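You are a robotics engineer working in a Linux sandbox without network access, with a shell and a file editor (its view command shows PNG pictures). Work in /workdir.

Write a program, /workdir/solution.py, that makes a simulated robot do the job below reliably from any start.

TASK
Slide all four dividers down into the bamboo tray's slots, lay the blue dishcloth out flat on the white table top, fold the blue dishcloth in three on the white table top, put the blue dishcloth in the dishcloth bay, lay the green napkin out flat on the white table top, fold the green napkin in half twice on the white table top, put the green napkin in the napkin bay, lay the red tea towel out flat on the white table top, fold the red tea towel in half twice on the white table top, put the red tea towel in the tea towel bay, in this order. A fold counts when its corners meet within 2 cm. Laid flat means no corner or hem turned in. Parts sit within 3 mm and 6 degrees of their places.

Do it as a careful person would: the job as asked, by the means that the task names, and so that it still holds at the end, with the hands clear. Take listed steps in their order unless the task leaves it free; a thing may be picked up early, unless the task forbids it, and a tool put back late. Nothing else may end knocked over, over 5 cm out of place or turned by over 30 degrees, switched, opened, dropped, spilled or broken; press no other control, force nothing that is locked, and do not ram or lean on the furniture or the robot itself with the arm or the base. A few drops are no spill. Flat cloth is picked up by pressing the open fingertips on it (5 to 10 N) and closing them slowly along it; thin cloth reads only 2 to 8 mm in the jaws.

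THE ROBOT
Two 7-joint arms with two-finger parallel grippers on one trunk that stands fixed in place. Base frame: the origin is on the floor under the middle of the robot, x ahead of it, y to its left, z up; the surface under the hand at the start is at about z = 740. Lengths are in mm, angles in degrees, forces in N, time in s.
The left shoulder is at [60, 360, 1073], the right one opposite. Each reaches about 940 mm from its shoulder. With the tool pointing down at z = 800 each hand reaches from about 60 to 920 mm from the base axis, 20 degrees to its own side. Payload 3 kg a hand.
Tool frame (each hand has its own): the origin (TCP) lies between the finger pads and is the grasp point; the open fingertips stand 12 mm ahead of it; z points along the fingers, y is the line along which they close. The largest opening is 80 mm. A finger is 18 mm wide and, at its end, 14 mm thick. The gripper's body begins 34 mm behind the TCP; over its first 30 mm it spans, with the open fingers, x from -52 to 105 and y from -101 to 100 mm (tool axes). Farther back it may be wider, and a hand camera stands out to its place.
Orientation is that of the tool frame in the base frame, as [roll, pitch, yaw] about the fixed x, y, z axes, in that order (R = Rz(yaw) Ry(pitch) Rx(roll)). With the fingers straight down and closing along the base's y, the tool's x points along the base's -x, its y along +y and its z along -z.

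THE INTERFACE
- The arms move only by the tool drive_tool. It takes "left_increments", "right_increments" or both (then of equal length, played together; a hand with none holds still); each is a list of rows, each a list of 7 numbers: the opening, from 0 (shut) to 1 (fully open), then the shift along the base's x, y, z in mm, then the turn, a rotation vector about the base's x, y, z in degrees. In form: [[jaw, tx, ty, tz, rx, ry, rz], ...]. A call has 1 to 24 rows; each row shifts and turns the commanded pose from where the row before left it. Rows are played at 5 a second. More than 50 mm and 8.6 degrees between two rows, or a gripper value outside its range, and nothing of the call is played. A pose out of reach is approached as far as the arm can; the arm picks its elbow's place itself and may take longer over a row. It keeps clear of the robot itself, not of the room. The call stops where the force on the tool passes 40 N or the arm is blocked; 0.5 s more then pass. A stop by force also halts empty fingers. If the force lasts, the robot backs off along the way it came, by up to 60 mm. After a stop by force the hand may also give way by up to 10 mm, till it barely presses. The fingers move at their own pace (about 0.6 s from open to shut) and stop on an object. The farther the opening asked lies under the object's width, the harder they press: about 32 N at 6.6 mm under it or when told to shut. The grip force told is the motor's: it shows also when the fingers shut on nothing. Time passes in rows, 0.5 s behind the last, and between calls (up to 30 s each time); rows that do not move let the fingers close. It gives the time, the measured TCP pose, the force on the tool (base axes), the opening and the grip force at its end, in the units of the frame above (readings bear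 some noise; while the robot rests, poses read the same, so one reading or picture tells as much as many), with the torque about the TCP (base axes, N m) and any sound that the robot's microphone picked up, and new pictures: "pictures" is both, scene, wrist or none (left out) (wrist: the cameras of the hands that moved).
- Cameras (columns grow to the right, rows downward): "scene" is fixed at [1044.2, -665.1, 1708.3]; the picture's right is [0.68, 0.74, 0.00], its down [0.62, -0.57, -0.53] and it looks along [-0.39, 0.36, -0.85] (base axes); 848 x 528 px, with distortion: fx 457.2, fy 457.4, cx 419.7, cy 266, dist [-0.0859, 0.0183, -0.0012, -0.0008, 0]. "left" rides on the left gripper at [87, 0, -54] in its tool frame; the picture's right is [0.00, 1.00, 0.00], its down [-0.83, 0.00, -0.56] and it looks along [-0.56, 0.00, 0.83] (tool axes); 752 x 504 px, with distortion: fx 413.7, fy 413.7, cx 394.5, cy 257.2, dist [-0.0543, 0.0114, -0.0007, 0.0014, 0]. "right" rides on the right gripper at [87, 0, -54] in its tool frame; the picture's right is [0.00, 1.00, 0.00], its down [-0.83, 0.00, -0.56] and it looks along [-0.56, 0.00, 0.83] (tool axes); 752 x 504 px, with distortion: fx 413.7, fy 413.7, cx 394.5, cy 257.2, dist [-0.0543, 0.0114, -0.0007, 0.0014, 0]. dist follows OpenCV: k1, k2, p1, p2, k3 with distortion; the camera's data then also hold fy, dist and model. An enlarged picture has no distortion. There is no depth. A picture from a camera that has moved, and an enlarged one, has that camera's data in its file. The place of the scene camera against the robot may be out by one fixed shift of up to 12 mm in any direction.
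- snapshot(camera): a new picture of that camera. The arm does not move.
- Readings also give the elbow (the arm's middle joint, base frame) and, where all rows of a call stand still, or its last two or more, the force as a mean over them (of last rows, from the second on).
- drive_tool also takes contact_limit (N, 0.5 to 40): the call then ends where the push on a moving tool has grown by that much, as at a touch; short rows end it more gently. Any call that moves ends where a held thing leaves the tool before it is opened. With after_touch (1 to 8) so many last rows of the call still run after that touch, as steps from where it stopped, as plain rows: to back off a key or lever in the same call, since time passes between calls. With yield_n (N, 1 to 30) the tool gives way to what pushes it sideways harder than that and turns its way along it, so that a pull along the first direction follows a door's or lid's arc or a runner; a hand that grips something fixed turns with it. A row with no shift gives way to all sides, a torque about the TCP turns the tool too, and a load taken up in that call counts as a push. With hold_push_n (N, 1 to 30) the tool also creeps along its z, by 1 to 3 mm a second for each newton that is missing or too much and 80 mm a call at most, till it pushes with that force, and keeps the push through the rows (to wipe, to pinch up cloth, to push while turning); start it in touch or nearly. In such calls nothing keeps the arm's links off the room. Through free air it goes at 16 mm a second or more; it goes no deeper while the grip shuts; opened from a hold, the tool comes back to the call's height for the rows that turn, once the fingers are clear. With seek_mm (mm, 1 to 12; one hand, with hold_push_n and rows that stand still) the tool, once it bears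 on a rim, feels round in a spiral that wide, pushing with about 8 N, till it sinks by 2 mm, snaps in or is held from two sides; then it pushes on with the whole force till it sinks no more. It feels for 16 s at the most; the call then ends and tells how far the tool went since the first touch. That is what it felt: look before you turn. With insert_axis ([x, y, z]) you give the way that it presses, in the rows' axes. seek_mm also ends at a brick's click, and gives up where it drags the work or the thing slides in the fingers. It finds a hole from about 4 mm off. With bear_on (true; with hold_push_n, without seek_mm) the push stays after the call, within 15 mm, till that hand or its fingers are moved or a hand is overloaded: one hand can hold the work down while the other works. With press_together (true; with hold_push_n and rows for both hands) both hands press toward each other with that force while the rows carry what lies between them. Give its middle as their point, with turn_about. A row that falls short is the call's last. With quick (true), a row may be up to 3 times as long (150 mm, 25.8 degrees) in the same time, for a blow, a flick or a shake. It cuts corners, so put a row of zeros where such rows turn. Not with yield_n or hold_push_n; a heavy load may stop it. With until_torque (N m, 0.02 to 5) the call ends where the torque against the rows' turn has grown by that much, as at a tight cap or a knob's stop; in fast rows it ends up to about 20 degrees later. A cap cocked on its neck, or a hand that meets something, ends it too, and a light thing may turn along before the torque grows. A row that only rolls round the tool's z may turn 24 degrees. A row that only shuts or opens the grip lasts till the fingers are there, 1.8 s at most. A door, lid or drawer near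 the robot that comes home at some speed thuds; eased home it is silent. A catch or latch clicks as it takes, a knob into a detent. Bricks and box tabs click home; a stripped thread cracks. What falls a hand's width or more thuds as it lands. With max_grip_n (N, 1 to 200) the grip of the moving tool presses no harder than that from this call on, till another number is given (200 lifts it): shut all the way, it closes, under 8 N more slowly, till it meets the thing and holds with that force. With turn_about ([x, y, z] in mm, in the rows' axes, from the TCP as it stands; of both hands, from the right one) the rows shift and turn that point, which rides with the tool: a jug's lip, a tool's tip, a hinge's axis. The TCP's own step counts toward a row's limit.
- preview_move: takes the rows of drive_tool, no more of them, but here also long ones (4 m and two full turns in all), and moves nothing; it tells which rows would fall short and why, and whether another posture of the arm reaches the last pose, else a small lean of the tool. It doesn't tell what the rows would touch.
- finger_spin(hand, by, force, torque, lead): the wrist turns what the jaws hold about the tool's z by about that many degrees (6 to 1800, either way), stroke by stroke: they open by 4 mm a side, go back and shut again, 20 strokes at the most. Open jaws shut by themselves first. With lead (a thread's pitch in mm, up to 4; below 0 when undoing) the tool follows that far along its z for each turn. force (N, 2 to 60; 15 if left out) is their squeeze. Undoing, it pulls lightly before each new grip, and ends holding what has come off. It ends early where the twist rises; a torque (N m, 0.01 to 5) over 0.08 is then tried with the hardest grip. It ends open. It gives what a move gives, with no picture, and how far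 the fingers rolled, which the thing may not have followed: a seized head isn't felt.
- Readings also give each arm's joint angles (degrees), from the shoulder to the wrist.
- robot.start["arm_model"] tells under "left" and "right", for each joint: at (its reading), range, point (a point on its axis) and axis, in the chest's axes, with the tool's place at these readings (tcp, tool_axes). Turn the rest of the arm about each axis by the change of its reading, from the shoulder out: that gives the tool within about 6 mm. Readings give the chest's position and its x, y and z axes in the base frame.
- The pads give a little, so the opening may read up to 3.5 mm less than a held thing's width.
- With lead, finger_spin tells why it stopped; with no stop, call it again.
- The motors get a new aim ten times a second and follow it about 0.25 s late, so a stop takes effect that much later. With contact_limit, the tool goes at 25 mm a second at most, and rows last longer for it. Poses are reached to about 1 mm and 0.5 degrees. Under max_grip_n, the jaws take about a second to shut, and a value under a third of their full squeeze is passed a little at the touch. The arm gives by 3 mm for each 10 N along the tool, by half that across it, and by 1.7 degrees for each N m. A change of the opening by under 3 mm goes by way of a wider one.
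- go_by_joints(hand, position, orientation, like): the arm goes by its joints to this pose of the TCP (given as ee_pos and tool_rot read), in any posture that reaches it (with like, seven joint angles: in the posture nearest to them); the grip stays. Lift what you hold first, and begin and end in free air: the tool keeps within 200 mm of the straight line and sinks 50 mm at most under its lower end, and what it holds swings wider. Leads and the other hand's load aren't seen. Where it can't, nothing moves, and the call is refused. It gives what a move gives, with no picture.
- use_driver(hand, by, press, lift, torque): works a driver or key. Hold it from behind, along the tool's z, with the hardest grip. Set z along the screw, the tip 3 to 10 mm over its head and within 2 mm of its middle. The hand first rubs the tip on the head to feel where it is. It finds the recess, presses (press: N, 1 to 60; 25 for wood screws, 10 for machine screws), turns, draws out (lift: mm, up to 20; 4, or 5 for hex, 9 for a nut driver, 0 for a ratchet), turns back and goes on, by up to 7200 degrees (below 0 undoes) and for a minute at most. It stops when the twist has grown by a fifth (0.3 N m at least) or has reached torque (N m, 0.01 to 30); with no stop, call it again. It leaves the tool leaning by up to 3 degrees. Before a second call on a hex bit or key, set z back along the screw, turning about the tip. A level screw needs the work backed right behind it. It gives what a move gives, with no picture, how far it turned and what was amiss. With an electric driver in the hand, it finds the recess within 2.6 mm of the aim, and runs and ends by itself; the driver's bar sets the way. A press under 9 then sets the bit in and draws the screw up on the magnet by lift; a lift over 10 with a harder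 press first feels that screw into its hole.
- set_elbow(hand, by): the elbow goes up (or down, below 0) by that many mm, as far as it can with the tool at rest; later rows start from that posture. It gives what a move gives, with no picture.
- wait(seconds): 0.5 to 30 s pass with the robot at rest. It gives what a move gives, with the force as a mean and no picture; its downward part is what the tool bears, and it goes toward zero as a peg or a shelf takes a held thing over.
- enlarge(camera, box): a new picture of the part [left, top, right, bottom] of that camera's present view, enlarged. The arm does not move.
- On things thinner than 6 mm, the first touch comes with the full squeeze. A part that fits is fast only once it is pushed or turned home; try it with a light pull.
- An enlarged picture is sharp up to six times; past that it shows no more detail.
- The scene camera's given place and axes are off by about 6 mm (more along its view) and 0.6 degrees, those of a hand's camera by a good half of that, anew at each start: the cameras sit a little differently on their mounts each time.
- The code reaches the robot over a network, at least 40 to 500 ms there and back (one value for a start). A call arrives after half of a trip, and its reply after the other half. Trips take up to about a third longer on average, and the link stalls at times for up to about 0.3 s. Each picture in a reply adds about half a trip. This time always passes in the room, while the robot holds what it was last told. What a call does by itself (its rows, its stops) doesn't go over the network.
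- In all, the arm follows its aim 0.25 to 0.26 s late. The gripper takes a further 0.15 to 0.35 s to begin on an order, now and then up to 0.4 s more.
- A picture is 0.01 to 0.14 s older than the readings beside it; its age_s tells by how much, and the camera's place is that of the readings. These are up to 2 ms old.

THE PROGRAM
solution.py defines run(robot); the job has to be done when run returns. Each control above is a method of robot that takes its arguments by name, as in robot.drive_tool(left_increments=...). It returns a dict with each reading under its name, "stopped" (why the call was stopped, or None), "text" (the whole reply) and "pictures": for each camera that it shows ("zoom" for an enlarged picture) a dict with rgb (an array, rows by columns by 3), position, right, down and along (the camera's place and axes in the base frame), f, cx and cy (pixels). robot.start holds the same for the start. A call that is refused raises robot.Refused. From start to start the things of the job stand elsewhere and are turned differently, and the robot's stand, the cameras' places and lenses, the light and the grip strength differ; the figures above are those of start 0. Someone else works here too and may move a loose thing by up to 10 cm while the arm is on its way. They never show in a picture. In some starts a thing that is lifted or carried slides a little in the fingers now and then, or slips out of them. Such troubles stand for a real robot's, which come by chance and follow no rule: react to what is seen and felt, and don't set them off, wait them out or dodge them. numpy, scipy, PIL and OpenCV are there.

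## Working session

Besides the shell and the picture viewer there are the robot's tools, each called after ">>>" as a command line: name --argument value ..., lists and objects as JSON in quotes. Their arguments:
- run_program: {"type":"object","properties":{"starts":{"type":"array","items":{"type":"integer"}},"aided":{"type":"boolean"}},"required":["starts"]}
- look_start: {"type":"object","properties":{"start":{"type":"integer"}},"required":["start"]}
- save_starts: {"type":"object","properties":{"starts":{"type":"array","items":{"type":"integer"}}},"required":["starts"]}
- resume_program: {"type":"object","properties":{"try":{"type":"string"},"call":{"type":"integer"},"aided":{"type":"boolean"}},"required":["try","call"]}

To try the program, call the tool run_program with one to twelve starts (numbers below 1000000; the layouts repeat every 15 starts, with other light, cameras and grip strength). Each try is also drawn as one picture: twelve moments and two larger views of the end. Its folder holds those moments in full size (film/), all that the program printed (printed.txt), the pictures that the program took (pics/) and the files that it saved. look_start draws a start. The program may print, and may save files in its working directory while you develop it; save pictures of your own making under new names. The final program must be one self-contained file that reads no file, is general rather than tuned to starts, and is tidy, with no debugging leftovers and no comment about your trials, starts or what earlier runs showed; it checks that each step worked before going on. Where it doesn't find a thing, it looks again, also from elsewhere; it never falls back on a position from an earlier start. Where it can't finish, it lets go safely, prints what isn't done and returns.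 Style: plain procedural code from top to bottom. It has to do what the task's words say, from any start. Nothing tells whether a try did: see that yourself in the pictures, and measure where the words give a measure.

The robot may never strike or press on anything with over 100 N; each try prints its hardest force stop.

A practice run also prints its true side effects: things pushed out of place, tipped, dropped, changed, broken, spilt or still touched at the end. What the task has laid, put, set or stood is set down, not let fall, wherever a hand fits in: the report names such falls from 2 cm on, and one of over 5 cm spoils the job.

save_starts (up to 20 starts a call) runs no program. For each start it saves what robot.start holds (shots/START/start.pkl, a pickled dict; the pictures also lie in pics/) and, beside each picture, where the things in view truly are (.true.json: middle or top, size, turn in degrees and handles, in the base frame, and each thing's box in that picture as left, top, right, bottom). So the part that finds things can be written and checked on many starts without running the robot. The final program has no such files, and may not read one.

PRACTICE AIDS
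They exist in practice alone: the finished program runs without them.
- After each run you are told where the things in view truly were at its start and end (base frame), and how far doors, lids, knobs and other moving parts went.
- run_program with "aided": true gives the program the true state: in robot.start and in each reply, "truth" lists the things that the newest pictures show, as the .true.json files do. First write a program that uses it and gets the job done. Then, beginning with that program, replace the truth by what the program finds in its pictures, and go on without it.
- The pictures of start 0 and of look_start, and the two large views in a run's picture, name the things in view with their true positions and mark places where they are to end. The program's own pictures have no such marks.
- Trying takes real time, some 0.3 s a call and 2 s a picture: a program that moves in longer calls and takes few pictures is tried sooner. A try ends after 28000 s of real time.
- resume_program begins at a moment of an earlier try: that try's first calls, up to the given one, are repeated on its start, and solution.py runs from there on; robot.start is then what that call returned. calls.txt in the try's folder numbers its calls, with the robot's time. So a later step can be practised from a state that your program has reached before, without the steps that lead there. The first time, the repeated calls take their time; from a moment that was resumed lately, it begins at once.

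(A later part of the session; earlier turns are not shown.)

```bash
cd /workdir && cat > tmp/jaws2.py <<'EOF'
import glob,re
for d in sorted(glob.glob('runs/032_start*')):
    L=open(d+'/notes.txt').read().split('\n'); cloth=None
    C={int(l.split()[0]):l for l in open(d+'/calls.log')}
    for i,l in enumerate(L):
        m=re.match(r'\[\d+ \d+\] CLOTH (\w+)',l)
        if m: cloth=m.group(1)
        m=re.search(r"^\[(\d+) \d+\] pinch \{'(\w)\w+': \[42, ([\d.]+), ([-\d.]+)\]\}",l)
        if m and cloth=='blue':
            n=int(m.group(1)); h=m.group(2); s=re.search(r'stretched \d+ (\d+) \[(.*?)\]',L[i+1])
            ws=[]
            for k in range(n,(int(L[i+1][1:].split()[0]) if s else n)+1):
                w=re.search(r'\| %s \[(.*?)\] \[(.*?)\] f (\[.*?\]) w ([\d.]+)'%h,C[k]); ws.append(w.group(4) if w else '-')
            w=re.search(r'\| %s \[(.*?)\] \[(.*?)\] f (\[.*?\]) w ([\d.]+)'%h,C[n])
            print(d[-3:],h,'z',m.group(3),'rot',w.group(2),' '.join(ws),'S'+s.group(1) if s else '', C[k].split('||')[-1][:70] if s else '')
EOF
python3 tmp/jaws2.py
```

```text
108 l z 760.5 rot -179.8, 17.0, -175.1 4.5 0.0 S182  stopped in row 3 (left hand): the held thing left the tool; the comma
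108 r z 760.0 rot 179.7, 17.2, -178.6 5.3 4.9 4.2 4.2 S174  stops so far: 1, the hardest at 40 N / stopped in row 4 (left hand): 
108 l z 757.5 rot 179.9, 17.1, 178.1 4.1 0.2 S173  stops so far: 3, the hardest at 40 N / stopped in row 3 (left hand): 
108 r z 757.9 rot -179.9, 17.4, -165.8 0.0  
109 l z 759.1 rot -179.8, 17.0, 176.7 6.5 5.9 4.8 3.0 S198  stopped in row 5 (right hand): the force on the tool changed by as mu
109 l z 757.4 rot 179.8, 0.4, 86.1 7.0 6.3 6.3 6.3 S313  stopped in row 8 (right hand): the force on the tool changed by as mu
109 l z 755.5 rot 179.6, -0.3, 75.9 6.2 5.6 5.6 5.4 S320  stopped in row 8 (left hand): the force on the tool changed by as muc
109 r z 758.7 rot 179.6, 17.0, -174.4 5.9  
110 l z 760.1 rot -179.9, 17.0, -179.1 5.4 0.1 S187  stopped in row 3 (left hand): the held thing left the tool; the comma
110 l z 760.0 rot -180.0, 17.5, 171.4 0.0  
110 l z 760.2 rot -179.9, 17.2, 174.8 4.5 0.0 S176  stops so far: 1, the hardest at 40 N / stopped in row 3 (left hand): 
110 r z 763.6 rot -179.9, 17.1, -146.8 0.0  
110 r z 758.3 rot -179.7, 17.3, -154.8 0.0  
111 r z 759.3 rot -179.9, 17.1, -174.1 6.4 5.0 3.0 3.0 S168  stopped in row 3 (left hand): the force on the tool changed by as muc
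111 l z 757.4 rot 179.8, 17.2, -178.6 5.2 0.4 S167  stopped in row 3 (left hand): the held thing left the tool; the comma
111 r z 758.7 rot 179.6, 17.7, -166.7 4.5 4.4 4.5 4.5 S170  stopped in row 5 (right hand): the force on the tool changed by as mu
112 l z 757.8 rot -179.9, 17.3, -178.7 0.0  
112 l z 755.8 rot 179.8, 0.1, 77.5 5.0 4.9 4.9 4.9 S323  stops so far: 2, the hardest at 40 N / stopped in row 7 (right hand):
112 l z 759.8 rot 179.9, 17.2, 178.4 5.4 5.1 4.7 4.7 S170  stops so far: 2, the hardest at 40 N / stopped in row 3 (left hand): 
112 r z 757.6 rot 180.0, 17.4, -178.3 0.0  
112 r z 757.7 rot 179.9, 17.1, -179.0 0.0  
112 r z 757.7 rot 179.7, 17.3, 179.8 0.0  
112 l z 755.5 rot 179.7, 0.0, 96.0 7.1  
112 l z 760.1 rot -179.8, 16.9, -175.8 4.8 0.1 S175  stops so far: 2, the hardest at 40 N / stopped in row 3 (left hand): 
113 r z 758.9 rot 179.9, 17.0, -177.0 6.1 5.2 2.7 2.7 S206  stops so far: 2, the hardest at 40 N / stopped in row 5 (left hand): 
114 l z 760.1 rot -179.8, 17.4, 176.5 3.8 0.0 S182  stopped in row 3 (left hand): the held thing left the tool; the comma
114 l z 758.5 rot -179.8, 17.6, 172.3 4.2 3.8 3.2 3.2 S176  stopped in row 3 (left hand): the force on the tool changed by as muc
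114 l z 757.4 rot -179.7, 17.1, 178.0 3.6 0.0 S174  stops so far: 1 / stopped in row 3 (left hand): the held thing left t
114 r z 760.5 rot 180.0, 17.2, -177.4 4.5 0.0 S173  stops so far: 1 / stopped in row 3 (right hand): the held thing left 
115 l z 757.8 rot 180.0, 17.3, 176.7 4.6 4.2 4.1 4.0 S194  stopped in row 5 (left hand): the force on the tool changed by as muc
115 r z 760.0 rot -179.9, 17.2, -175.3 4.0 0.0 S179  stopped in row 3 (right hand): the held thing left the tool; the comm
116 l z 759.9 rot 180.0, 16.9, 174.8 7.5 3.4 3.1 3.1 S188  stopped in row 4 (left hand): the force on the tool changed by as muc
116 r z 757.8 rot 179.8, 17.3, -179.3 0.0  
116 r z 757.5 rot 179.9, 17.2, -177.1 0.0  
116 r z 756.7 rot -179.6, 9.8, -84.5 4.9 4.7 4.7 4.7 S318  stopped in row 7 (left hand): the force on the tool changed by as muc
116 l z 757.8 rot -179.9, 17.1, 177.2 0.0  
116 l z 756.1 rot 179.6, 0.1, 77.1 6.5 6.2 4.6 4.6 S328  stopped in row 6 (left hand): the force on the tool changed by as muc
117 r z 759.7 rot 179.8, 17.5, 178.5 0.1  
117 r z 759.9 rot 180.0, 17.2, 174.8 3.7 0.1 S175  stops so far: 2, the hardest at 40 N / stopped in row 3 (right hand):
117 l z 760.1 rot -180.0, 17.3, 175.4 5.4 4.8 0.0 S179  stops so far: 2, the hardest at 40 N / stopped in row 8 (left hand): 
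117 l z 757.7 rot 179.9, 17.3, 170.0 0.0  
117 l z 757.5 rot -179.7, 2.1, 156.8 7.7 7.6 7.7 7.7 S300  stops so far: 4, the hardest at 40 N / stopped in row 7 (left hand): 
117 r z 757.7 rot 179.8, 17.0, -178.1 0.0  
117 r z 757.8 rot 179.8, 17.3, -178.6 0.0  
118 l z 760.4 rot -179.7, 17.2, 179.7 5.1 0.1 S186  stops so far: 2, the hardest at 40 N / stopped in row 3 (left hand): 
118 l z 757.8 rot -179.9, 17.3, 176.7 5.5 5.2 3.2 3.2 S192  stops so far: 2, the hardest at 40 N / stopped in row 6 (right hand):
119 r z 760.4 rot 179.8, 17.3, 179.5 6.8 3.6 3.5 3.5 S167  stopped in row 3 (left hand): the force on the tool changed by as muc
119 l z 757.8 rot -180.0, 17.3, 178.8 4.2 0.1 S173  stopped in row 3 (left hand): the held thing left the tool; the comma
119 l z 761.2 rot 179.5, 15.2, 65.7 13.5 13.0 12.6 12.6 S197  stopped in row 4 (left hand): the force on the tool changed by as muc
119 l z 760.6 rot 179.7, 14.6, 62.2 13.4 12.7 11.9 11.9 S195  stopped in row 4 (left hand): the force on the tool changed by as muc
119 l z 760.3 rot -179.9, 17.1, 170.9 3.7 3.4 3.0 3.0 S171  stops so far: 3, the hardest at 40 N / stopped in row 3 (left hand): 
```

```bash
cd /workdir && cat > tmp/stops.py <<'EOF'
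import glob,re,sys
for d in sorted(glob.glob('runs/%s_start*'%sys.argv[1])):
    N=[(int(l[1:].split()[0]),l.strip()) for l in open(d+'/notes.txt') if re.match(r'\[\d+ ',l)]
    for l in open(d+'/calls.log'):
        t=l.split('||')[-1] if '||' in l else ''
        if re.search(r'passed|blocked|overload',t) :
            n=int(l.split()[0]); prev=[s for k,s in N if k<n]
            print(d[-3:],n,l.split('drive_tool')[1].split('|')[0][:34],re.findall(r'\| (\w \[.*?\] \[.*?\])',l),t.strip()[:125].replace('the force on the tool','F'),'<<',prev[-1][:45] if prev else '')
EOF
python3 tmp/stops.py 032 | cut -c1-340; sed -n 1,60p runs/032_start110/notes.txt | cut -c1-200
```

```text
108 168  rows 3 {'hold_push_n': 7}  ['l [672.0, 189.7, 752.9] [-179.8, -0.1, 104.4]'] stops so far: 1, the hardest at 40 N / stopped in row 2 (left hand): F passed its limit at 40 N (the read << [164 368] shot 5 partner False 0.62 area 2973
108 202  rows 3 {'hold_push_n': 7}  ['l [730.2, 150.1, 752.8] [-179.8, 2.1, 151.6]'] stops so far: 2, the hardest at 40 N / stopped in row 2 (left hand): F passed its limit at 40 N (the read << [198 454] shot 8 partner False 0.98 area 2791
108 203  rows 3 {'hold_push_n': 7}  ['l [731.3, 150.7, 752.6] [-179.9, 2.0, 151.6]'] stops so far: 3, the hardest at 40 N / stopped in row 1 (left hand): F passed its limit at 40 N (the read << [198 454] shot 8 partner False 0.98 area 2791
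108 225  rows 3 {'hold_push_n': 7}  ['l [644.8, 180.2, 752.4] [180.0, -0.1, 100.2]'] stops so far: 4, the hardest at 40 N / stopped in row 3 (left hand): F passed its limit at 40 N (the read << [221 517] shot 10 partner False 0.63 area 252
108 249  rows 3 {'hold_push_n': 7}  ['r [596.5, -73.1, 752.3] [180.0, 0.1, -125.8]'] stops so far: 5, the hardest at 40 N / stopped in row 1 (right hand): F passed its limit at 40 N (the rea << [245 574] shot 12 partner False 0.64 area 280
108 250  rows 3 {'hold_push_n': 7}  ['r [597.5, -72.4, 752.3] [180.0, 0.0, -125.9]'] stops so far: 6, the hardest at 40 N / stopped in row 1 (right hand): F passed its limit at 40 N (the rea << [245 574] shot 12 partner False 0.64 area 280
108 262  rows 3 {'hold_push_n': 7}  ['l [762.1, 182.3, 752.4] [180.0, 0.0, 95.7]'] stops so far: 7, the hardest at 40 N / stopped in row 2 (left hand): F passed its limit at 40 N (the read << [258 602] shot 13 partner True 0.87 area 1820
108 286  rows 3 {'hold_push_n': 7}  ['l [619.7, 184.1, 752.4] [180.0, 0.1, 131.1]'] stops so far: 8, the hardest at 40 N / stopped in row 1 (left hand): F passed its limit at 40 N (the read << [281 654] unwind left [-113.9, 33.0, 132.6, 1
108 287  rows 3 {'hold_push_n': 7}  ['l [620.4, 184.4, 752.3] [-179.9, 0.0, 131.2]'] stops so far: 9, the hardest at 40 N / stopped in row 1 (left hand): F passed its limit at 40 N (the read << [281 654] unwind left [-113.9, 33.0, 132.6, 1
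108 366  rows 3 {'hold_push_n': 7}  ['r [730.8, -62.4, 752.4] [180.0, 0.3, -124.3]'] stops so far: 10, the hardest at 40 N / stopped in row 2 (right hand): F passed its limit at 40 N (the re << [361 872] unwind right [-31.7, -21.4, 63.8, 1
108 367  rows 3 {'hold_push_n': 7}  ['r [730.9, -61.8, 752.2] [180.0, 0.2, -124.3]'] stops so far: 11, the hardest at 40 N / stopped in row 1 (right hand): F passed its limit at 40 N (the re << [361 872] unwind right [-31.7, -21.4, 63.8, 1
108 380  rows 3 {'hold_push_n': 7}  ['l [746.6, 133.4, 752.8] [180.0, 3.4, 133.5]'] stops so far: 12, the hardest at 40 N / stopped in row 2 (left hand): F passed its limit at 40 N (the rea << [375 903] unwind left [-89.5, 35.4, 122.1, 13
108 381  rows 3 {'hold_push_n': 7}  ['l [746.8, 133.4, 753.5] [180.0, 3.5, 133.5]'] stops so far: 13, the hardest at 40 N / stopped in row 1 (left hand): F passed its limit at 40 N (the rea << [375 903] unwind left [-89.5, 35.4, 122.1, 13
108 429  rows 3 {'hold_push_n': 7}  ['r [777.9, -67.5, 752.6] [-179.9, 0.5, -123.3]'] stops so far: 14, the hardest at 40 N / stopped in row 1 (right hand): F passed its limit at 40 N (the re << [425 1032] shot 27 partner False 0.28 area 17
108 465  rows 15 {}  ['l [773.7, 188.3, 880.0] [177.7, 7.8, 69.9]', 'r [690.0, 47.1, 871.8] [-177.2, 7.0, -136.0]'] stops so far: 15, the hardest at 40 N / stopped in row 6 (left hand): the arm was blocked (arm near the other arm); the comma << [463 1127] pinch {'right': [60, 756.0, 3.2]}
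108 480  rows 4 {}  ['l [773.9, 132.5, 755.7] [179.1, 16.5, 59.5]', 'r [775.1, -32.2, 756.6] [-179.8, 20.0, -90.0]'] stops so far: 16, the hardest at 46 N / stopped in row 3 (left hand): F passed its limit at 46 N (the rea << [479 1167] RESULT green napkin None
108 493  rows 3 {'hold_push_n': 7}  ['l [655.2, 563.1, 752.8] [-179.9, -0.2, 145.8]'] stops so far: 17, the hardest at 46 N / stopped in row 1 (left hand): F passed its limit at 40 N (the rea << [489 1194] shot 32 take False 0.21 area 19767
108 532  rows 3 {'hold_push_n': 7}  ['l [584.7, 216.8, 753.6] [179.6, 0.1, 130.5]', 'r [585.3, -126.7, 752.2] [179.9, 0.0, -132.6]'] stops so far: 18, the hardest at 46 N / stopped in row 2 (right hand): F passed its limit at 40 N (the re << [528 1289] shot 36 take False 0.96 area 92326
109 221  rows 16 {}  ['l [658.6, 22.5, 873.1] [177.6, 6.1, 145.4]', 'r [772.5, -107.7, 883.0] [-177.7, 6.4, -58.1]'] stops so far: 1 / stopped in row 8 (left hand): the arm was blocked (arm near the other arm); the commanded pose is now the m << [219 574] pinch {'left': [60, 754.6, 5.0]}
109 538  rows 3 {'hold_push_n': 7}  ['l [779.5, 164.0, 752.4] [-179.9, 0.0, 67.3]'] stops so far: 2, the hardest at 40 N / stopped in row 3 (left hand): F passed its limit at 40 N (the read << [534 1444] shot 42 take False 0.25 area 23938
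110 265  rows 3 {'hold_push_n': 7}  ['l [607.6, 176.7, 752.1] [-180.0, 0.1, 118.4]'] stops so far: 1, the hardest at 40 N / stopped in row 1 (left hand): F passed its limit at 40 N (the read << [261 584] shot 5 partner False 0.71 area 2345
110 396  rows 3 {'hold_push_n': 7}  ['l [839.6, 411.2, 752.6] [-179.6, 0.0, 141.8]'] stops so far: 2, the hardest at 40 N / stopped in row 1 (left hand): F passed its limit at 40 N (the read << [392 955] shot 18 take False 0.19 area 11619 
110 452  rows 4 {}  ['r [694.9, 12.6, 766.4] [-180.0, 16.9, -156.3]'] stops so far: 3, the hardest at 40 N / stopped in row 4 (right hand): F passed its limit at 40 N (the rea << [450 1117] shot 23 partner False 0.55 area 30
111 326  rows 3 {'hold_push_n': 7}  ['l [663.6, 68.2, 754.6] [-179.8, 17.2, -179.7]'] stops so far: 1, the hardest at 40 N / stopped in row 2 (left hand): F passed its limit at 40 N (the read << [322 868] shot 23 partner False 0.55 area 322
111 350  rows 3 {'hold_push_n': 7}  ['l [752.4, 155.8, 752.7] [-180.0, 2.0, 87.0]'] stops so far: 2, the hardest at 40 N / stopped in row 1 (left hand): F passed its limit at 40 N (the read << [346 940] shot 25 partner True 0.96 area 1807
111 351  rows 3 {'hold_push_n': 7}  ['l [753.9, 154.9, 752.7] [-179.9, 1.9, 87.0]'] stops so far: 3, the hardest at 40 N / stopped in row 1 (left hand): F passed its limit at 40 N (the read << [346 940] shot 25 partner True 0.96 area 1807
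111 363  rows 3 {'hold_push_n': 7}  ['l [768.3, 169.6, 752.8] [-179.9, 0.3, 90.7]'] stops so far: 4, the hardest at 40 N / stopped in row 1 (left hand): F passed its limit at 40 N (the read << [359 969] shot 26 partner False 0.77 area 164
111 401  rows 3 {'hold_push_n': 7}  ['l [804.1, 134.1, 753.4] [-180.0, 7.0, 68.3]'] stops so far: 5, the hardest at 40 N / stopped in row 2 (left hand): F passed its limit at 40 N (the read << [397 1065] shot 29 partner False 0.79 area 31
111 476  rows 3 {'hold_push_n': 7}  ['l [671.5, 227.0, 752.3] [-180.0, 0.0, 123.1]'] stops so far: 6, the hardest at 40 N / stopped in row 2 (left hand): F passed its limit at 40 N (the read << [471 1298] unwind left [-98.2, 31.5, 127.6, 1
111 477  rows 3 {'hold_push_n': 7}  ['l [671.8, 227.7, 752.5] [180.0, 0.0, 123.2]'] stops so far: 7, the hardest at 40 N / stopped in row 1 (left hand): F passed its limit at 40 N (the read << [471 1298] unwind left [-98.2, 31.5, 127.6, 1
111 547  rows 4 {}  ['l [735.6, 134.1, 755.9] [179.4, 18.0, 125.4]', 'r [776.0, -37.0, 759.2] [-179.8, 20.1, -90.1]'] stops so far: 8, the hardest at 66 N / stopped in row 3 (left hand): F passed its limit at 66 N (the read << [546 1502] RESULT red tea towel None
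112 103  rows 3 {'hold_push_n': 7}  ['l [601.3, 43.0, 752.4] [-179.9, -0.3, -35.2]'] stops so far: 1, the hardest at 40 N / stopped in row 1 (left hand): F passed its limit at 40 N (the read << [99 214] shot 2 take False 0.47 area 29485 at
112 104  rows 3 {'hold_push_n': 7}  ['l [603.4, 44.6, 752.5] [-180.0, 0.0, -35.1]'] stops so far: 2, the hardest at 40 N / stopped in row 2 (left hand): F passed its limit at 40 N (the read << [99 214] shot 2 take False 0.47 area 29485 at
112 403  rows 3 {'hold_push_n': 7}  ['r [623.2, -67.5, 753.7] [-179.9, 10.7, -141.0]'] stops so far: 3, the hardest at 40 N / stopped in row 1 (right hand): F passed its limit at 40 N (the rea << [399 1034] shot 33 partner False 0.45 area 23
112 404  rows 3 {'hold_push_n': 7}  ['r [624.3, -66.8, 753.7] [179.9, 10.6, -141.1]'] stops so far: 4, the hardest at 40 N / stopped in row 1 (right hand): F passed its limit at 40 N (the rea << [399 1034] shot 33 partner False 0.45 area 23
112 427  rows 3 {'hold_push_n': 7}  ['l [783.9, 141.5, 752.3] [179.9, -0.1, 89.0]'] stops so far: 5, the hardest at 40 N / stopped in row 1 (left hand): F passed its limit at 40 N (the read << [423 1093] shot 35 partner False 0.76 area 18
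112 441  rows 3 {'hold_push_n': 7}  ['l [619.3, 507.7, 752.5] [-179.9, -0.1, 133.6]'] stops so far: 6, the hardest at 40 N / stopped in row 1 (left hand): F passed its limit at 40 N (the read << [437 1126] shot 36 take False 0.23 area 22252
112 442  rows 3 {'hold_push_n': 7}  ['l [620.9, 508.4, 752.3] [-180.0, 0.0, 133.6]'] stops so far: 7, the hardest at 40 N / stopped in row 1 (left hand): F passed its limit at 40 N (the read << [437 1126] shot 36 take False 0.23 area 22252
112 512  rows 3 {'hold_push_n': 7}  ['r [669.2, -3.8, 752.6] [180.0, 2.1, -27.7]'] stops so far: 8, the hardest at 40 N / stopped in row 1 (right hand): F passed its limit at 40 N (the rea << [508 1314] shot 44 partner False 0.03 area 31
113 126  rows 3 {'hold_push_n': 7}  ['l [690.8, 89.9, 752.2] [-179.9, 0.0, 93.8]'] stops so far: 1, the hardest at 40 N / stopped in row 1 (left hand): F passed its limit at 40 N (the read << [122 257] shot 3 partner False 0.92 area 4069
113 127  rows 3 {'hold_push_n': 7}  ['l [691.3, 90.0, 752.3] [-179.8, 0.0, 93.8]'] stops so far: 2, the hardest at 40 N / stopped in row 1 (left hand): F passed its limit at 40 N (the read << [122 257] shot 3 partner False 0.92 area 4069
113 197  rows 3 {'hold_push_n': 7}  ['l [644.7, 116.2, 752.4] [180.0, 0.1, -174.6]'] stops so far: 3, the hardest at 40 N / stopped in row 2 (left hand): F passed its limit at 40 N (the read << [193 431] shot 11 take False 0.27 area 17083 
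113 208  rows 3 {'hold_push_n': 7}  ['r [676.7, -197.5, 752.1] [179.9, 0.1, -99.6]'] stops so far: 4, the hardest at 40 N / stopped in row 3 (right hand): F passed its limit at 40 N (the rea << [203 467] unwind right [-83.5, 41.1, 119.0, 1
114 167  rows 16 {}  ['l [774.7, 213.5, 878.8] [177.0, 6.9, 67.6]', 'r [670.9, 62.3, 869.4] [-176.4, 5.2, -142.8]'] stops so far: 1 / stopped in row 7 (left hand): the arm was blocked (arm near the other arm); the commanded pose is now the m << [165 391] pinch {'right': [60, 754.3, 4.6]}
114 219  rows 3 {'hold_push_n': 7}  ['r [647.6, -83.6, 752.2] [180.0, 0.0, -112.2]'] stops so far: 2, the hardest at 40 N / stopped in row 2 (right hand): F passed its limit at 40 N (the rea << [215 535] shot 13 partner False 0.78 area 218
114 418  rows 4 {}  ['l [787.8, 139.3, 755.6] [179.1, 10.6, 64.8]', 'r [776.4, -76.1, 754.6] [-179.9, 19.7, -90.0]'] stops so far: 3, the hardest at 53 N / stopped in row 3 (left hand): F passed its limit at 53 N (the read << [417 1096] RESULT green napkin None
114 440  rows 3 {'hold_push_n': 7}  ['r [660.6, 26.4, 752.3] [180.0, 0.0, -56.2]'] stops so far: 4, the hardest at 53 N / stopped in row 2 (right hand): F passed its limit at 40 N (the rea << [436 1156] shot 33 partner False 0.98 area 32
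114 481  rows 3 {'hold_push_n': 7}  ['r [767.3, -106.3, 752.3] [-180.0, 0.0, -102.2]'] stops so far: 5, the hardest at 53 N / stopped in row 1 (right hand): F passed its limit at 40 N (the rea << [477 1278] shot 36 partner True 0.96 area 365
114 496  rows 3 {'hold_push_n': 7}  ['r [775.8, -117.2, 752.3] [179.9, 0.0, -118.0]'] stops so far: 6, the hardest at 53 N / stopped in row 2 (right hand): F passed its limit at 40 N (the rea << [492 1312] shot 37 partner True 0.77 area 397
114 564  rows 4 {}  ['l [698.2, 144.4, 758.5] [179.1, 1.1, 133.4]', 'r [774.6, -164.3, 754.8] [179.4, 20.0, -89.8]'] stops so far: 7, the hardest at 53 N / stopped in row 3 (left hand): F passed its limit at 47 N (the read << [563 1502] RESULT red tea towel None
114 565  rows 1 {}  ['l [698.1, 145.1, 755.1] [179.3, 1.0, 133.4]', 'r [774.5, -164.4, 754.7] [179.6, 19.9, -89.8]'] stops so far: 8, the hardest at 53 N / stopped in row 1 (right hand): F passed its limit at 40 N (the rea << [563 1502] RESULT red tea towel None
115 219  rows 3 {'hold_push_n': 7}  ['r [645.4, -90.6, 752.1] [179.9, 0.0, -111.9]'] stops so far: 1, the hardest at 40 N / stopped in row 1 (right hand): F passed its limit at 40 N (the rea << [215 570] shot 16 partner False 0.74 area 276
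115 220  rows 3 {'hold_push_n': 7}  ['r [646.2, -89.5, 752.4] [180.0, 0.1, -112.0]'] stops so far: 2, the hardest at 40 N / stopped in row 1 (right hand): F passed its limit at 40 N (the rea << [215 570] shot 16 partner False 0.74 area 276
115 369  rows 5 {'hold_push_n': 7}  ['l [636.2, 161.3, 753.4] [179.9, 5.7, 140.9]'] stops so far: 3, the hardest at 40 N / stopped in row 4 (left hand): F passed its limit at 40 N (the read << [366 998] shot 28 partner False 0.64 area 414
115 412  rows 3 {'hold_push_n': 7}  ['l [696.3, 489.8, 752.4] [-180.0, 0.0, 159.3]'] stops so far: 4, the hardest at 40 N / stopped in row 2 (left hand): F passed its limit at 40 N (the read << [408 1126] shot 31 take False 0.20 area 19606
115 422  rows 3 {'hold_push_n': 7}  ['r [568.9, 71.1, 752.4] [-180.0, 0.1, -136.6]'] stops so far: 5, the hardest at 40 N / stopped in row 2 (right hand): F passed its limit at 40 N (the rea << [418 1158] shot 32 partner False 0.73 area 28
115 423  rows 3 {'hold_push_n': 7}  ['r [569.8, 72.3, 752.3] [-180.0, 0.1, -136.6]'] stops so far: 6, the hardest at 40 N / stopped in row 1 (right hand): F passed its limit at 40 N (the rea << [418 1158] shot 32 partner False 0.73 area 28
115 448  rows 5 {'hold_push_n': 7}  ['l [708.6, 211.7, 752.3] [-179.9, 0.0, 92.9]'] stops so far: 7, the hardest at 40 N / stopped in row 5 (left hand): F passed its limit at 40 N (the read << [445 1227] shot 34 partner False 0.77 area 62
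115 450  rows 3 {'hold_push_n': 7}  ['l [709.9, 211.7, 752.6] [-179.9, 0.0, 92.8]'] stops so far: 8, the hardest at 40 N / stopped in row 1 (left hand): F passed its limit at 40 N (the read << [445 1227] shot 34 partner False 0.77 area 62
115 462  rows 3 {'hold_push_n': 7}  ['l [808.5, 194.1, 752.1] [180.0, 0.0, 55.1]'] stops so far: 9, the hardest at 40 N / stopped in row 2 (left hand): F passed its limit at 40 N (the read << [458 1260] shot 35 partner False 0.62 area 36
115 463  rows 3 {'hold_push_n': 7}  ['l [808.7, 194.2, 752.1] [180.0, 0.0, 55.1]'] stops so far: 10, the hardest at 40 N / stopped in row 1 (left hand): F passed its limit at 40 N (the rea << [458 1260] shot 35 partner False 0.62 area 36
116 249  rows 16 {}  ['l [672.6, 42.2, 873.4] [177.2, 4.9, 138.0]', 'r [772.9, -109.9, 881.7] [-177.8, 5.9, -65.4]'] stops so far: 1 / stopped in row 8 (left hand): the arm was blocked (arm near the other arm); the commanded pose is now the m << [247 592] pinch {'left': [60, 757.6, 5.1]}
116 253  rows 16 {}  ['l [601.3, 94.0, 938.8] [177.6, 1.6, 114.1]', 'r [658.2, -77.4, 940.6] [-179.5, 3.2, -77.2]'] stops so far: 2 / stopped in row 1 (left hand): the arm was blocked (arm near the other arm); the commanded pose is now the m << [252 601] short [  8.  44.  79. 114. 149. 145
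116 299  rows 3 {'hold_push_n': 7}  ['r [767.1, 22.2, 754.2] [-180.0, -15.0, -32.1]'] stops so far: 3, the hardest at 40 N / stopped in row 2 (right hand): F passed its limit at 40 N (the rea << [294 722] unwind right [-28.9, -19.1, 61.0, 1
116 327  rows 3 {'hold_push_n': 7}  ['l [531.3, 171.6, 753.5] [180.0, 9.9, 131.3]', 'r [533.6, -37.7, 754.7] [-179.7, 10.2, -132.3]'] stops so far: 4, the hardest at 40 N / stopped in row 2 (left hand): F passed its limit at 40 N (the read << [323 792] shot 24 take False 1.02 area 63622 
116 328  rows 3 {'hold_push_n': 7}  ['l [531.7, 172.0, 753.6] [179.9, 9.6, 131.3]', 'r [534.1, -36.4, 754.3] [-179.6, 10.2, -132.3]'] stops so far: 5, the hardest at 40 N / stopped in row 1 (left hand): F passed its limit at 40 N (the read << [323 792] shot 24 take False 1.02 area 63622 
116 354  rows 5 {'hold_push_n': 7}  ['l [531.4, 138.4, 754.0] [-180.0, 11.7, 142.8]', 'r [530.8, -68.9, 754.2] [-180.0, 11.9, -136.5]'] stops so far: 6, the hardest at 40 N / stopped in row 5 (left hand): F passed its limit at 40 N (the read << [351 850] shot 27 take False 1.00 area 62696 
116 462  rows 5 {'hold_push_n': 7}  ['l [530.8, 158.0, 753.9] [179.9, 11.2, 132.4]', 'r [529.1, -50.7, 754.4] [180.0, 11.0, -145.2]'] stops so far: 7, the hardest at 40 N / stopped in row 5 (left hand): F passed its limit at 40 N (the read << [459 1114] shot 39 take False 1.00 area 62558
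116 475  rows 3 {'hold_push_n': 7}  ['l [733.8, 555.4, 752.4] [179.9, 0.0, 53.6]'] stops so far: 8, the hardest at 40 N / stopped in row 1 (left hand): F passed its limit at 40 N (the read << [471 1144] shot 40 take False 0.24 area 23453
116 485  rows 3 {'hold_push_n': 7}  ['r [712.0, 71.8, 752.7] [179.9, -1.8, 1.2]'] stops so far: 9, the hardest at 40 N / stopped in row 2 (right hand): F passed its limit at 40 N (the rea << [481 1173] shot 41 partner False 0.94 area 34
116 486  rows 3 {'hold_push_n': 7}  ['r [712.5, 71.9, 752.7] [-180.0, -1.8, 1.3]'] stops so far: 10, the hardest at 40 N / stopped in row 1 (right hand): F passed its limit at 40 N (the re << [481 1173] shot 41 partner False 0.94 area 34
116 566  rows 3 {'hold_push_n': 7}  ['l [709.1, 189.2, 752.7] [-180.0, 0.0, 84.4]'] stops so far: 11, the hardest at 40 N / stopped in row 1 (left hand): F passed its limit at 40 N (the rea << [562 1390] shot 50 take False 0.74 area 71059
116 567  rows 3 {'hold_push_n': 7}  ['l [710.2, 189.4, 752.3] [-179.9, 0.0, 84.4]'] stops so far: 12, the hardest at 40 N / stopped in row 1 (left hand): F passed its limit at 40 N (the rea << [562 1390] shot 50 take False 0.74 area 71059
116 587  rows 3 {'hold_push_n': 7}  ['l [787.5, 238.7, 752.4] [179.9, 0.1, 81.2]'] stops so far: 13, the hardest at 40 N / stopped in row 1 (left hand): F passed its limit at 40 N (the rea << [583 1447] shot 52 partner False 1.00 area 56
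116 588  rows 3 {'hold_push_n': 7}  ['l [787.7, 239.1, 752.4] [-180.0, 0.0, 81.2]'] stops so far: 14, the hardest at 40 N / stopped in row 1 (left hand): F passed its limit at 40 N (the rea << [583 1447] shot 52 partner False 1.00 area 56
117 120  rows 3 {'hold_push_n': 7}  ['r [589.8, -12.5, 752.3] [-180.0, 0.0, -61.7]'] stops so far: 1, the hardest at 40 N / stopped in row 1 (right hand): F passed its limit at 40 N (the rea << [116 259] shot 2 take False 0.48 area 29716 a
117 121  rows 3 {'hold_push_n': 7}  ['r [590.2, -12.1, 752.4] [-180.0, 0.0, -61.7]'] stops so far: 2, the hardest at 40 N / stopped in row 1 (right hand): F passed its limit at 40 N (the rea << [116 259] shot 2 take False 0.48 area 29716 a
117 181  rows 3 {'hold_push_n': 7}  ['l [647.7, 85.8, 752.6] [179.9, -0.1, 108.6]'] stops so far: 3, the hardest at 40 N / stopped in row 1 (left hand): F passed its limit at 40 N (the read << [177 433] shot 8 partner False 0.76 area 2510
117 182  rows 3 {'hold_push_n': 7}  ['l [647.1, 84.3, 752.4] [179.9, 0.0, 108.6]'] stops so far: 4, the hardest at 40 N / stopped in row 1 (left hand): F passed its limit at 40 N (the read << [177 433] shot 8 partner False 0.76 area 2510
117 352  rows 3 {'hold_push_n': 7}  ['r [687.3, -184.1, 752.4] [180.0, 0.0, -115.4]'] stops so far: 5, the hardest at 40 N / stopped in row 3 (right hand): F passed its limit at 40 N (the rea << [348 943] shot 24 partner False 0.80 area 263
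117 431  rows 3 {'hold_push_n': 7}  ['l [753.7, 292.4, 752.3] [180.0, -0.1, 12.6]'] stops so far: 6, the hardest at 40 N / stopped in row 1 (left hand): F passed its limit at 40 N (the read << [427 1179] shot 31 take False 0.19 area 18477
118 93  rows 3 {'hold_push_n': 7}  ['l [640.0, 103.3, 752.4] [-180.0, 0.0, -35.1]'] stops so far: 1, the hardest at 40 N / stopped in row 1 (left hand): F passed its limit at 40 N (the read << [89 180] shot 2 take False 0.45 area 28106 at
118 94  rows 3 {'hold_push_n': 7}  ['l [640.5, 104.0, 752.4] [-180.0, 0.1, -35.0]'] stops so far: 2, the hardest at 40 N / stopped in row 1 (left hand): F passed its limit at 40 N (the read << [89 180] shot 2 take False 0.45 area 28106 at
118 256  rows 3 {'hold_push_n': 7}  ['r [665.3, 64.6, 754.7] [-179.9, 16.8, 178.1]'] stops so far: 3, the hardest at 40 N / stopped in row 1 (right hand): F passed its limit at 40 N (the rea << [252 617] shot 18 partner False 0.55 area 378
118 257  rows 3 {'hold_push_n': 7}  ['r [667.6, 65.4, 755.0] [179.9, 17.0, 178.0]'] stops so far: 4, the hardest at 40 N / stopped in row 1 (right hand): F passed its limit at 40 N (the rea << [252 617] shot 18 partner False 0.55 area 378
118 270  rows 3 {'hold_push_n': 7}  ['r [596.0, -43.7, 752.9] [180.0, 3.2, -141.2]'] stops so far: 5, the hardest at 40 N / stopped in row 1 (right hand): F passed its limit at 40 N (the rea << [265 645] unwind right [-89.1, 30.9, 122.8, 1
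118 304  rows 3 {'hold_push_n': 7}  ['l [704.8, 182.1, 752.4] [-179.9, 0.0, 82.1]'] stops so far: 6, the hardest at 40 N / stopped in row 2 (left hand): F passed its limit at 40 N (the read << [299 739] unwind left [-83.3, 41.3, 118.5, 13
118 305  rows 3 {'hold_push_n': 7}  ['l [705.7, 182.2, 752.5] [-180.0, 0.0, 82.1]'] stops so far: 7, the hardest at 40 N / stopped in row 1 (left hand): F passed its limit at 40 N (the read << [299 739] unwind left [-83.3, 41.3, 118.5, 13
118 373  rows 3 {'hold_push_n': 7}  ['r [676.6, -96.8, 752.4] [-180.0, 0.0, -90.0]'] stops so far: 8, the hardest at 40 N / stopped in row 1 (right hand): F passed its limit at 40 N (the rea << [369 929] shot 28 partner False 0.99 area 425
118 374  rows 3 {'hold_push_n': 7}  ['r [677.6, -97.0, 752.7] [-179.9, 0.1, -90.0]'] stops so far: 9, the hardest at 40 N / stopped in row 1 (right hand): F passed its limit at 40 N (the rea << [369 929] shot 28 partner False 0.99 area 425
118 386  rows 3 {'hold_push_n': 7}  ['r [633.1, 126.7, 754.5] [-179.9, 17.0, 168.6]'] stops so far: 10, the hardest at 40 N / stopped in row 1 (right hand): F passed its limit at 40 N (the re << [382 954] shot 29 partner False 0.79 area 564
118 463  rows 3 {'hold_push_n': 7}  ['l [704.8, 277.8, 752.3] [-180.0, 0.0, 114.0]'] stops so far: 11, the hardest at 40 N / stopped in row 3 (left hand): F passed its limit at 40 N (the rea << [459 1146] shot 37 partner False 0.36 area 66
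119 242  rows 5 {'hold_push_n': 7}  ['l [677.6, 145.3, 752.5] [-179.9, -0.2, 151.6]'] stops so far: 1, the hardest at 40 N / stopped in row 5 (left hand): F passed its limit at 40 N (the read << [239 608] shot 12 take False 0.29 area 18340 
119 244  rows 3 {'hold_push_n': 7}  ['l [678.7, 144.0, 752.5] [180.0, 0.0, 151.6]'] stops so far: 2, the hardest at 40 N / stopped in row 1 (left hand): F passed its limit at 40 N (the read << [239 608] shot 12 take False 0.29 area 18340 
119 245  rows 3 {'hold_push_n': 7}  ['l [678.9, 144.1, 752.6] [179.8, -0.1, 151.7]'] stops so far: 3, the hardest at 40 N / stopped in row 1 (left hand): F passed its limit at 40 N (the read << [239 608] shot 12 take False 0.29 area 18340 
119 360  rows 3 {'hold_push_n': 7}  ['l [696.3, 61.1, 754.3] [179.9, 17.0, 34.4]'] stops so far: 4, the hardest at 40 N / stopped in row 3 (left hand): F passed its limit at 40 N (the read << [356 956] shot 21 partner False 0.46 area 177
119 451  rows 3 {'hold_push_n': 7}  ['l [683.3, 540.9, 752.2] [179.9, 0.1, 59.0]'] stops so far: 5, the hardest at 40 N / stopped in row 1 (left hand): F passed its limit at 40 N (the read << [446 1223] unwind left [-107.6, 36.1, 120.1, 
[5 12] calibrated [ 751.2 -455.5  740.    -0.4    0.     0. ] 411 [-1.4 -1.1 12.4 -0.1  0.   0.7] [0.23, 0.0] 460.0
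[7 19] loose [[672.6, -127.1, 99.5], [509.8, -105.6, 88.6], [757.5, -97.7, 91.2], [816.6, -100.7, 79.9]]
[8 21] tray [ 751.9 -457.2   -0.5] 128
[9 24] pick [ 509.9 -106.2   88.5] 68 29 29 5 5
[18 45] insert 0 [-3.3 -6.5 -0.1] [ 0.1  0.6 -0.7  0. ] [6.4 1.7 5.1 0.7] -0.12 11.6
[21 51] tray [ 748.9 -454.9   -0.6] 115
[22 53] pick [ 673.4 -127.5   99.5] 68 29 29 5 5
[31 74] insert 1 [ -5.  -11.   -0.3] [-0.4 -3.7  0.2  0.6] [ 3.7  1.1  0.9 -0.1] 0.11 11.5
[34 79] tray [ 747.8 -453.5   -0.9] 149
[35 82] pick [757.5 -97.5  91.3] 68 29 29 5 5
[43 95] loose [[817.2, -99.4, 80.0], [757.2, -95.6, 90.9]]
[44 98] tray [ 748.1 -453.3   -0.9] 153
[45 100] pick [756.8 -96.4  90.9] 68 29 29 5 5
[54 121] insert 2 [-1.5 -4.6 21.1] [-0.2 -3.1  2.  -2.8] [ 5.1  2.   3.2 -0.2] -0.15 11.8
[60 134] loose [[816.8, -101.0, 79.9], [757.8, -94.9, 90.5]]
[61 136] tray [ 749.5 -445.9    0. ] 150
[62 138] pick [757.3 -94.9  90.5] 68 29 29 5 5
[70 151] loose [[816.8, -100.6, 79.9], [749.8, -95.1, 89.7]]
[71 153] tray [ 749.3 -445.5    0. ] 149
[72 155] pick [749.7 -94.4  89.8] 68 29 29 5 5
[81 174] insert 2 [-1.9 -4.9 24. ] [-0.5 -4.8  0.3  0.3] [ 6.3 -0.4  3.3 -1.8] 0.05 11.7
[87 185] loose [[749.7, -98.0, 89.6], [816.1, -100.5, 79.9]]
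[88 188] tray [ 742.9 -441.7    0.3] 150
[89 189] pick [749.6 -97.6  89.6] 68 29 29 5 5
[98 208] insert 2 [-2.  -5.1 19.3] [-0.9 -3.1 -1.3 -0.5] [ 4.5  1.9  5.5 -3. ] 0.29 12.0
[104 222] loose [[749.2, -97.0, 89.1], [816.4, -101.1, 79.9]]
[105 225] tray [ 736.5 -439.7    0.3] 129
[106 226] pick [749.4 -96.4  89.2] 68 29 29 5 5
[115 246] insert 2 [-1.5 -4.3 24.6] [ 0.4 -3.5  0.5 -0.7] [ 5.4  1.9  3.8 -1.6] -0.17 11.7
[121 260] loose [[817.1, -101.0, 80.0], [749.2, -96.3, 88.3]]
[122 261] tray [ 727.2 -438.8    0.3] 131
[123 263] pick [748.6 -96.1  88.3] 68 29 29 5 5
[132 283] insert 2 [-2.1 -5.5 24.6] [-0.1 -3.1 -0.7 -1.7] [ 6.   1.8  2.6 -2.5] -0.04 12.0
[138 296] loose [[750.2, -95.3, 87.6], [817.3, -100.8, 80.0]]
[139 298] tray [ 718.7 -436.7    0.3] 129
[140 300] pick [749.6 -95.4  87.6] 68 29 29 5 5
[148 312] loose [[816.6, -101.2, 79.9], [747.9, -94.6, 87.4]]
[149 314] tray [ 718.5 -436.4    0.3] 128
[150 317] pick [747.8 -93.7  87.4] 68 29 29 5 5
[159 337] insert 2 [-1.7 -4.7 24.5] [-0.1 -3.4  0.7  0. ] [ 6.   0.7  3.7 -3. ] -0.16 11.8
[165 351] loose [[746.7, -92.1, 86.4], [816.2, -100.9, 80.0]]
[166 354] tray [ 711.5 -434.6    0.3] 131
[167 356] pick [747.3 -91.8  86.4] 68 29 29 5 5
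[176 376] insert 2 [-4.  -9.9  0. ] [ 0.2 -3.2  0.6  1.3] [ 4.5  0.4  1.9 -0.5] 0.07 11.9
[178 380] fetch [ 816.2 -100.9   80. ] 0 -40
[186 394] loose [[719.6, -89.1, 79.7]]
[187 396] tray [ 709.  -433.    -0.1] 154
[193 407] tray [ 595.3 -432.5   -0.4] 150
[194 409] pick [719.8 -88.9  79.6] 68 29 29 5 5
[203 428] insert 3 [-5.2 -7.5 21.4] [ 0.1 -1.1  0.8 -2.8] [ 0.   1.1 -0.1 -2. ] -0.05 11.8
[204 432] CAPPED
[204 432] DIVIDERS None
[205 434] short [48.] 3
[208 438] tray [ 596.7 -429.4    0.7] 157
[214 448] tray [ 749.  -453.7   -0.6] 137
[218 459] left 329 [ 1.5 -2.3 -1.2 -0.9 -0.4  0.4]
[218 459] CLOTH blue dishcloth
[220 465] shot 1 aside green napkin area 18739 at [838.3 219.8] [142.5 105.7 170.8 188.7] [28.6 18.6]
[224 480] pinch {'left': [70, 755.9, 6.0]}
[231 495] shot 2 take False 0.47 area 29519 at [534.9 201.8] [218.8 223.2 178.5  98.4] [20.9 22.1]
```

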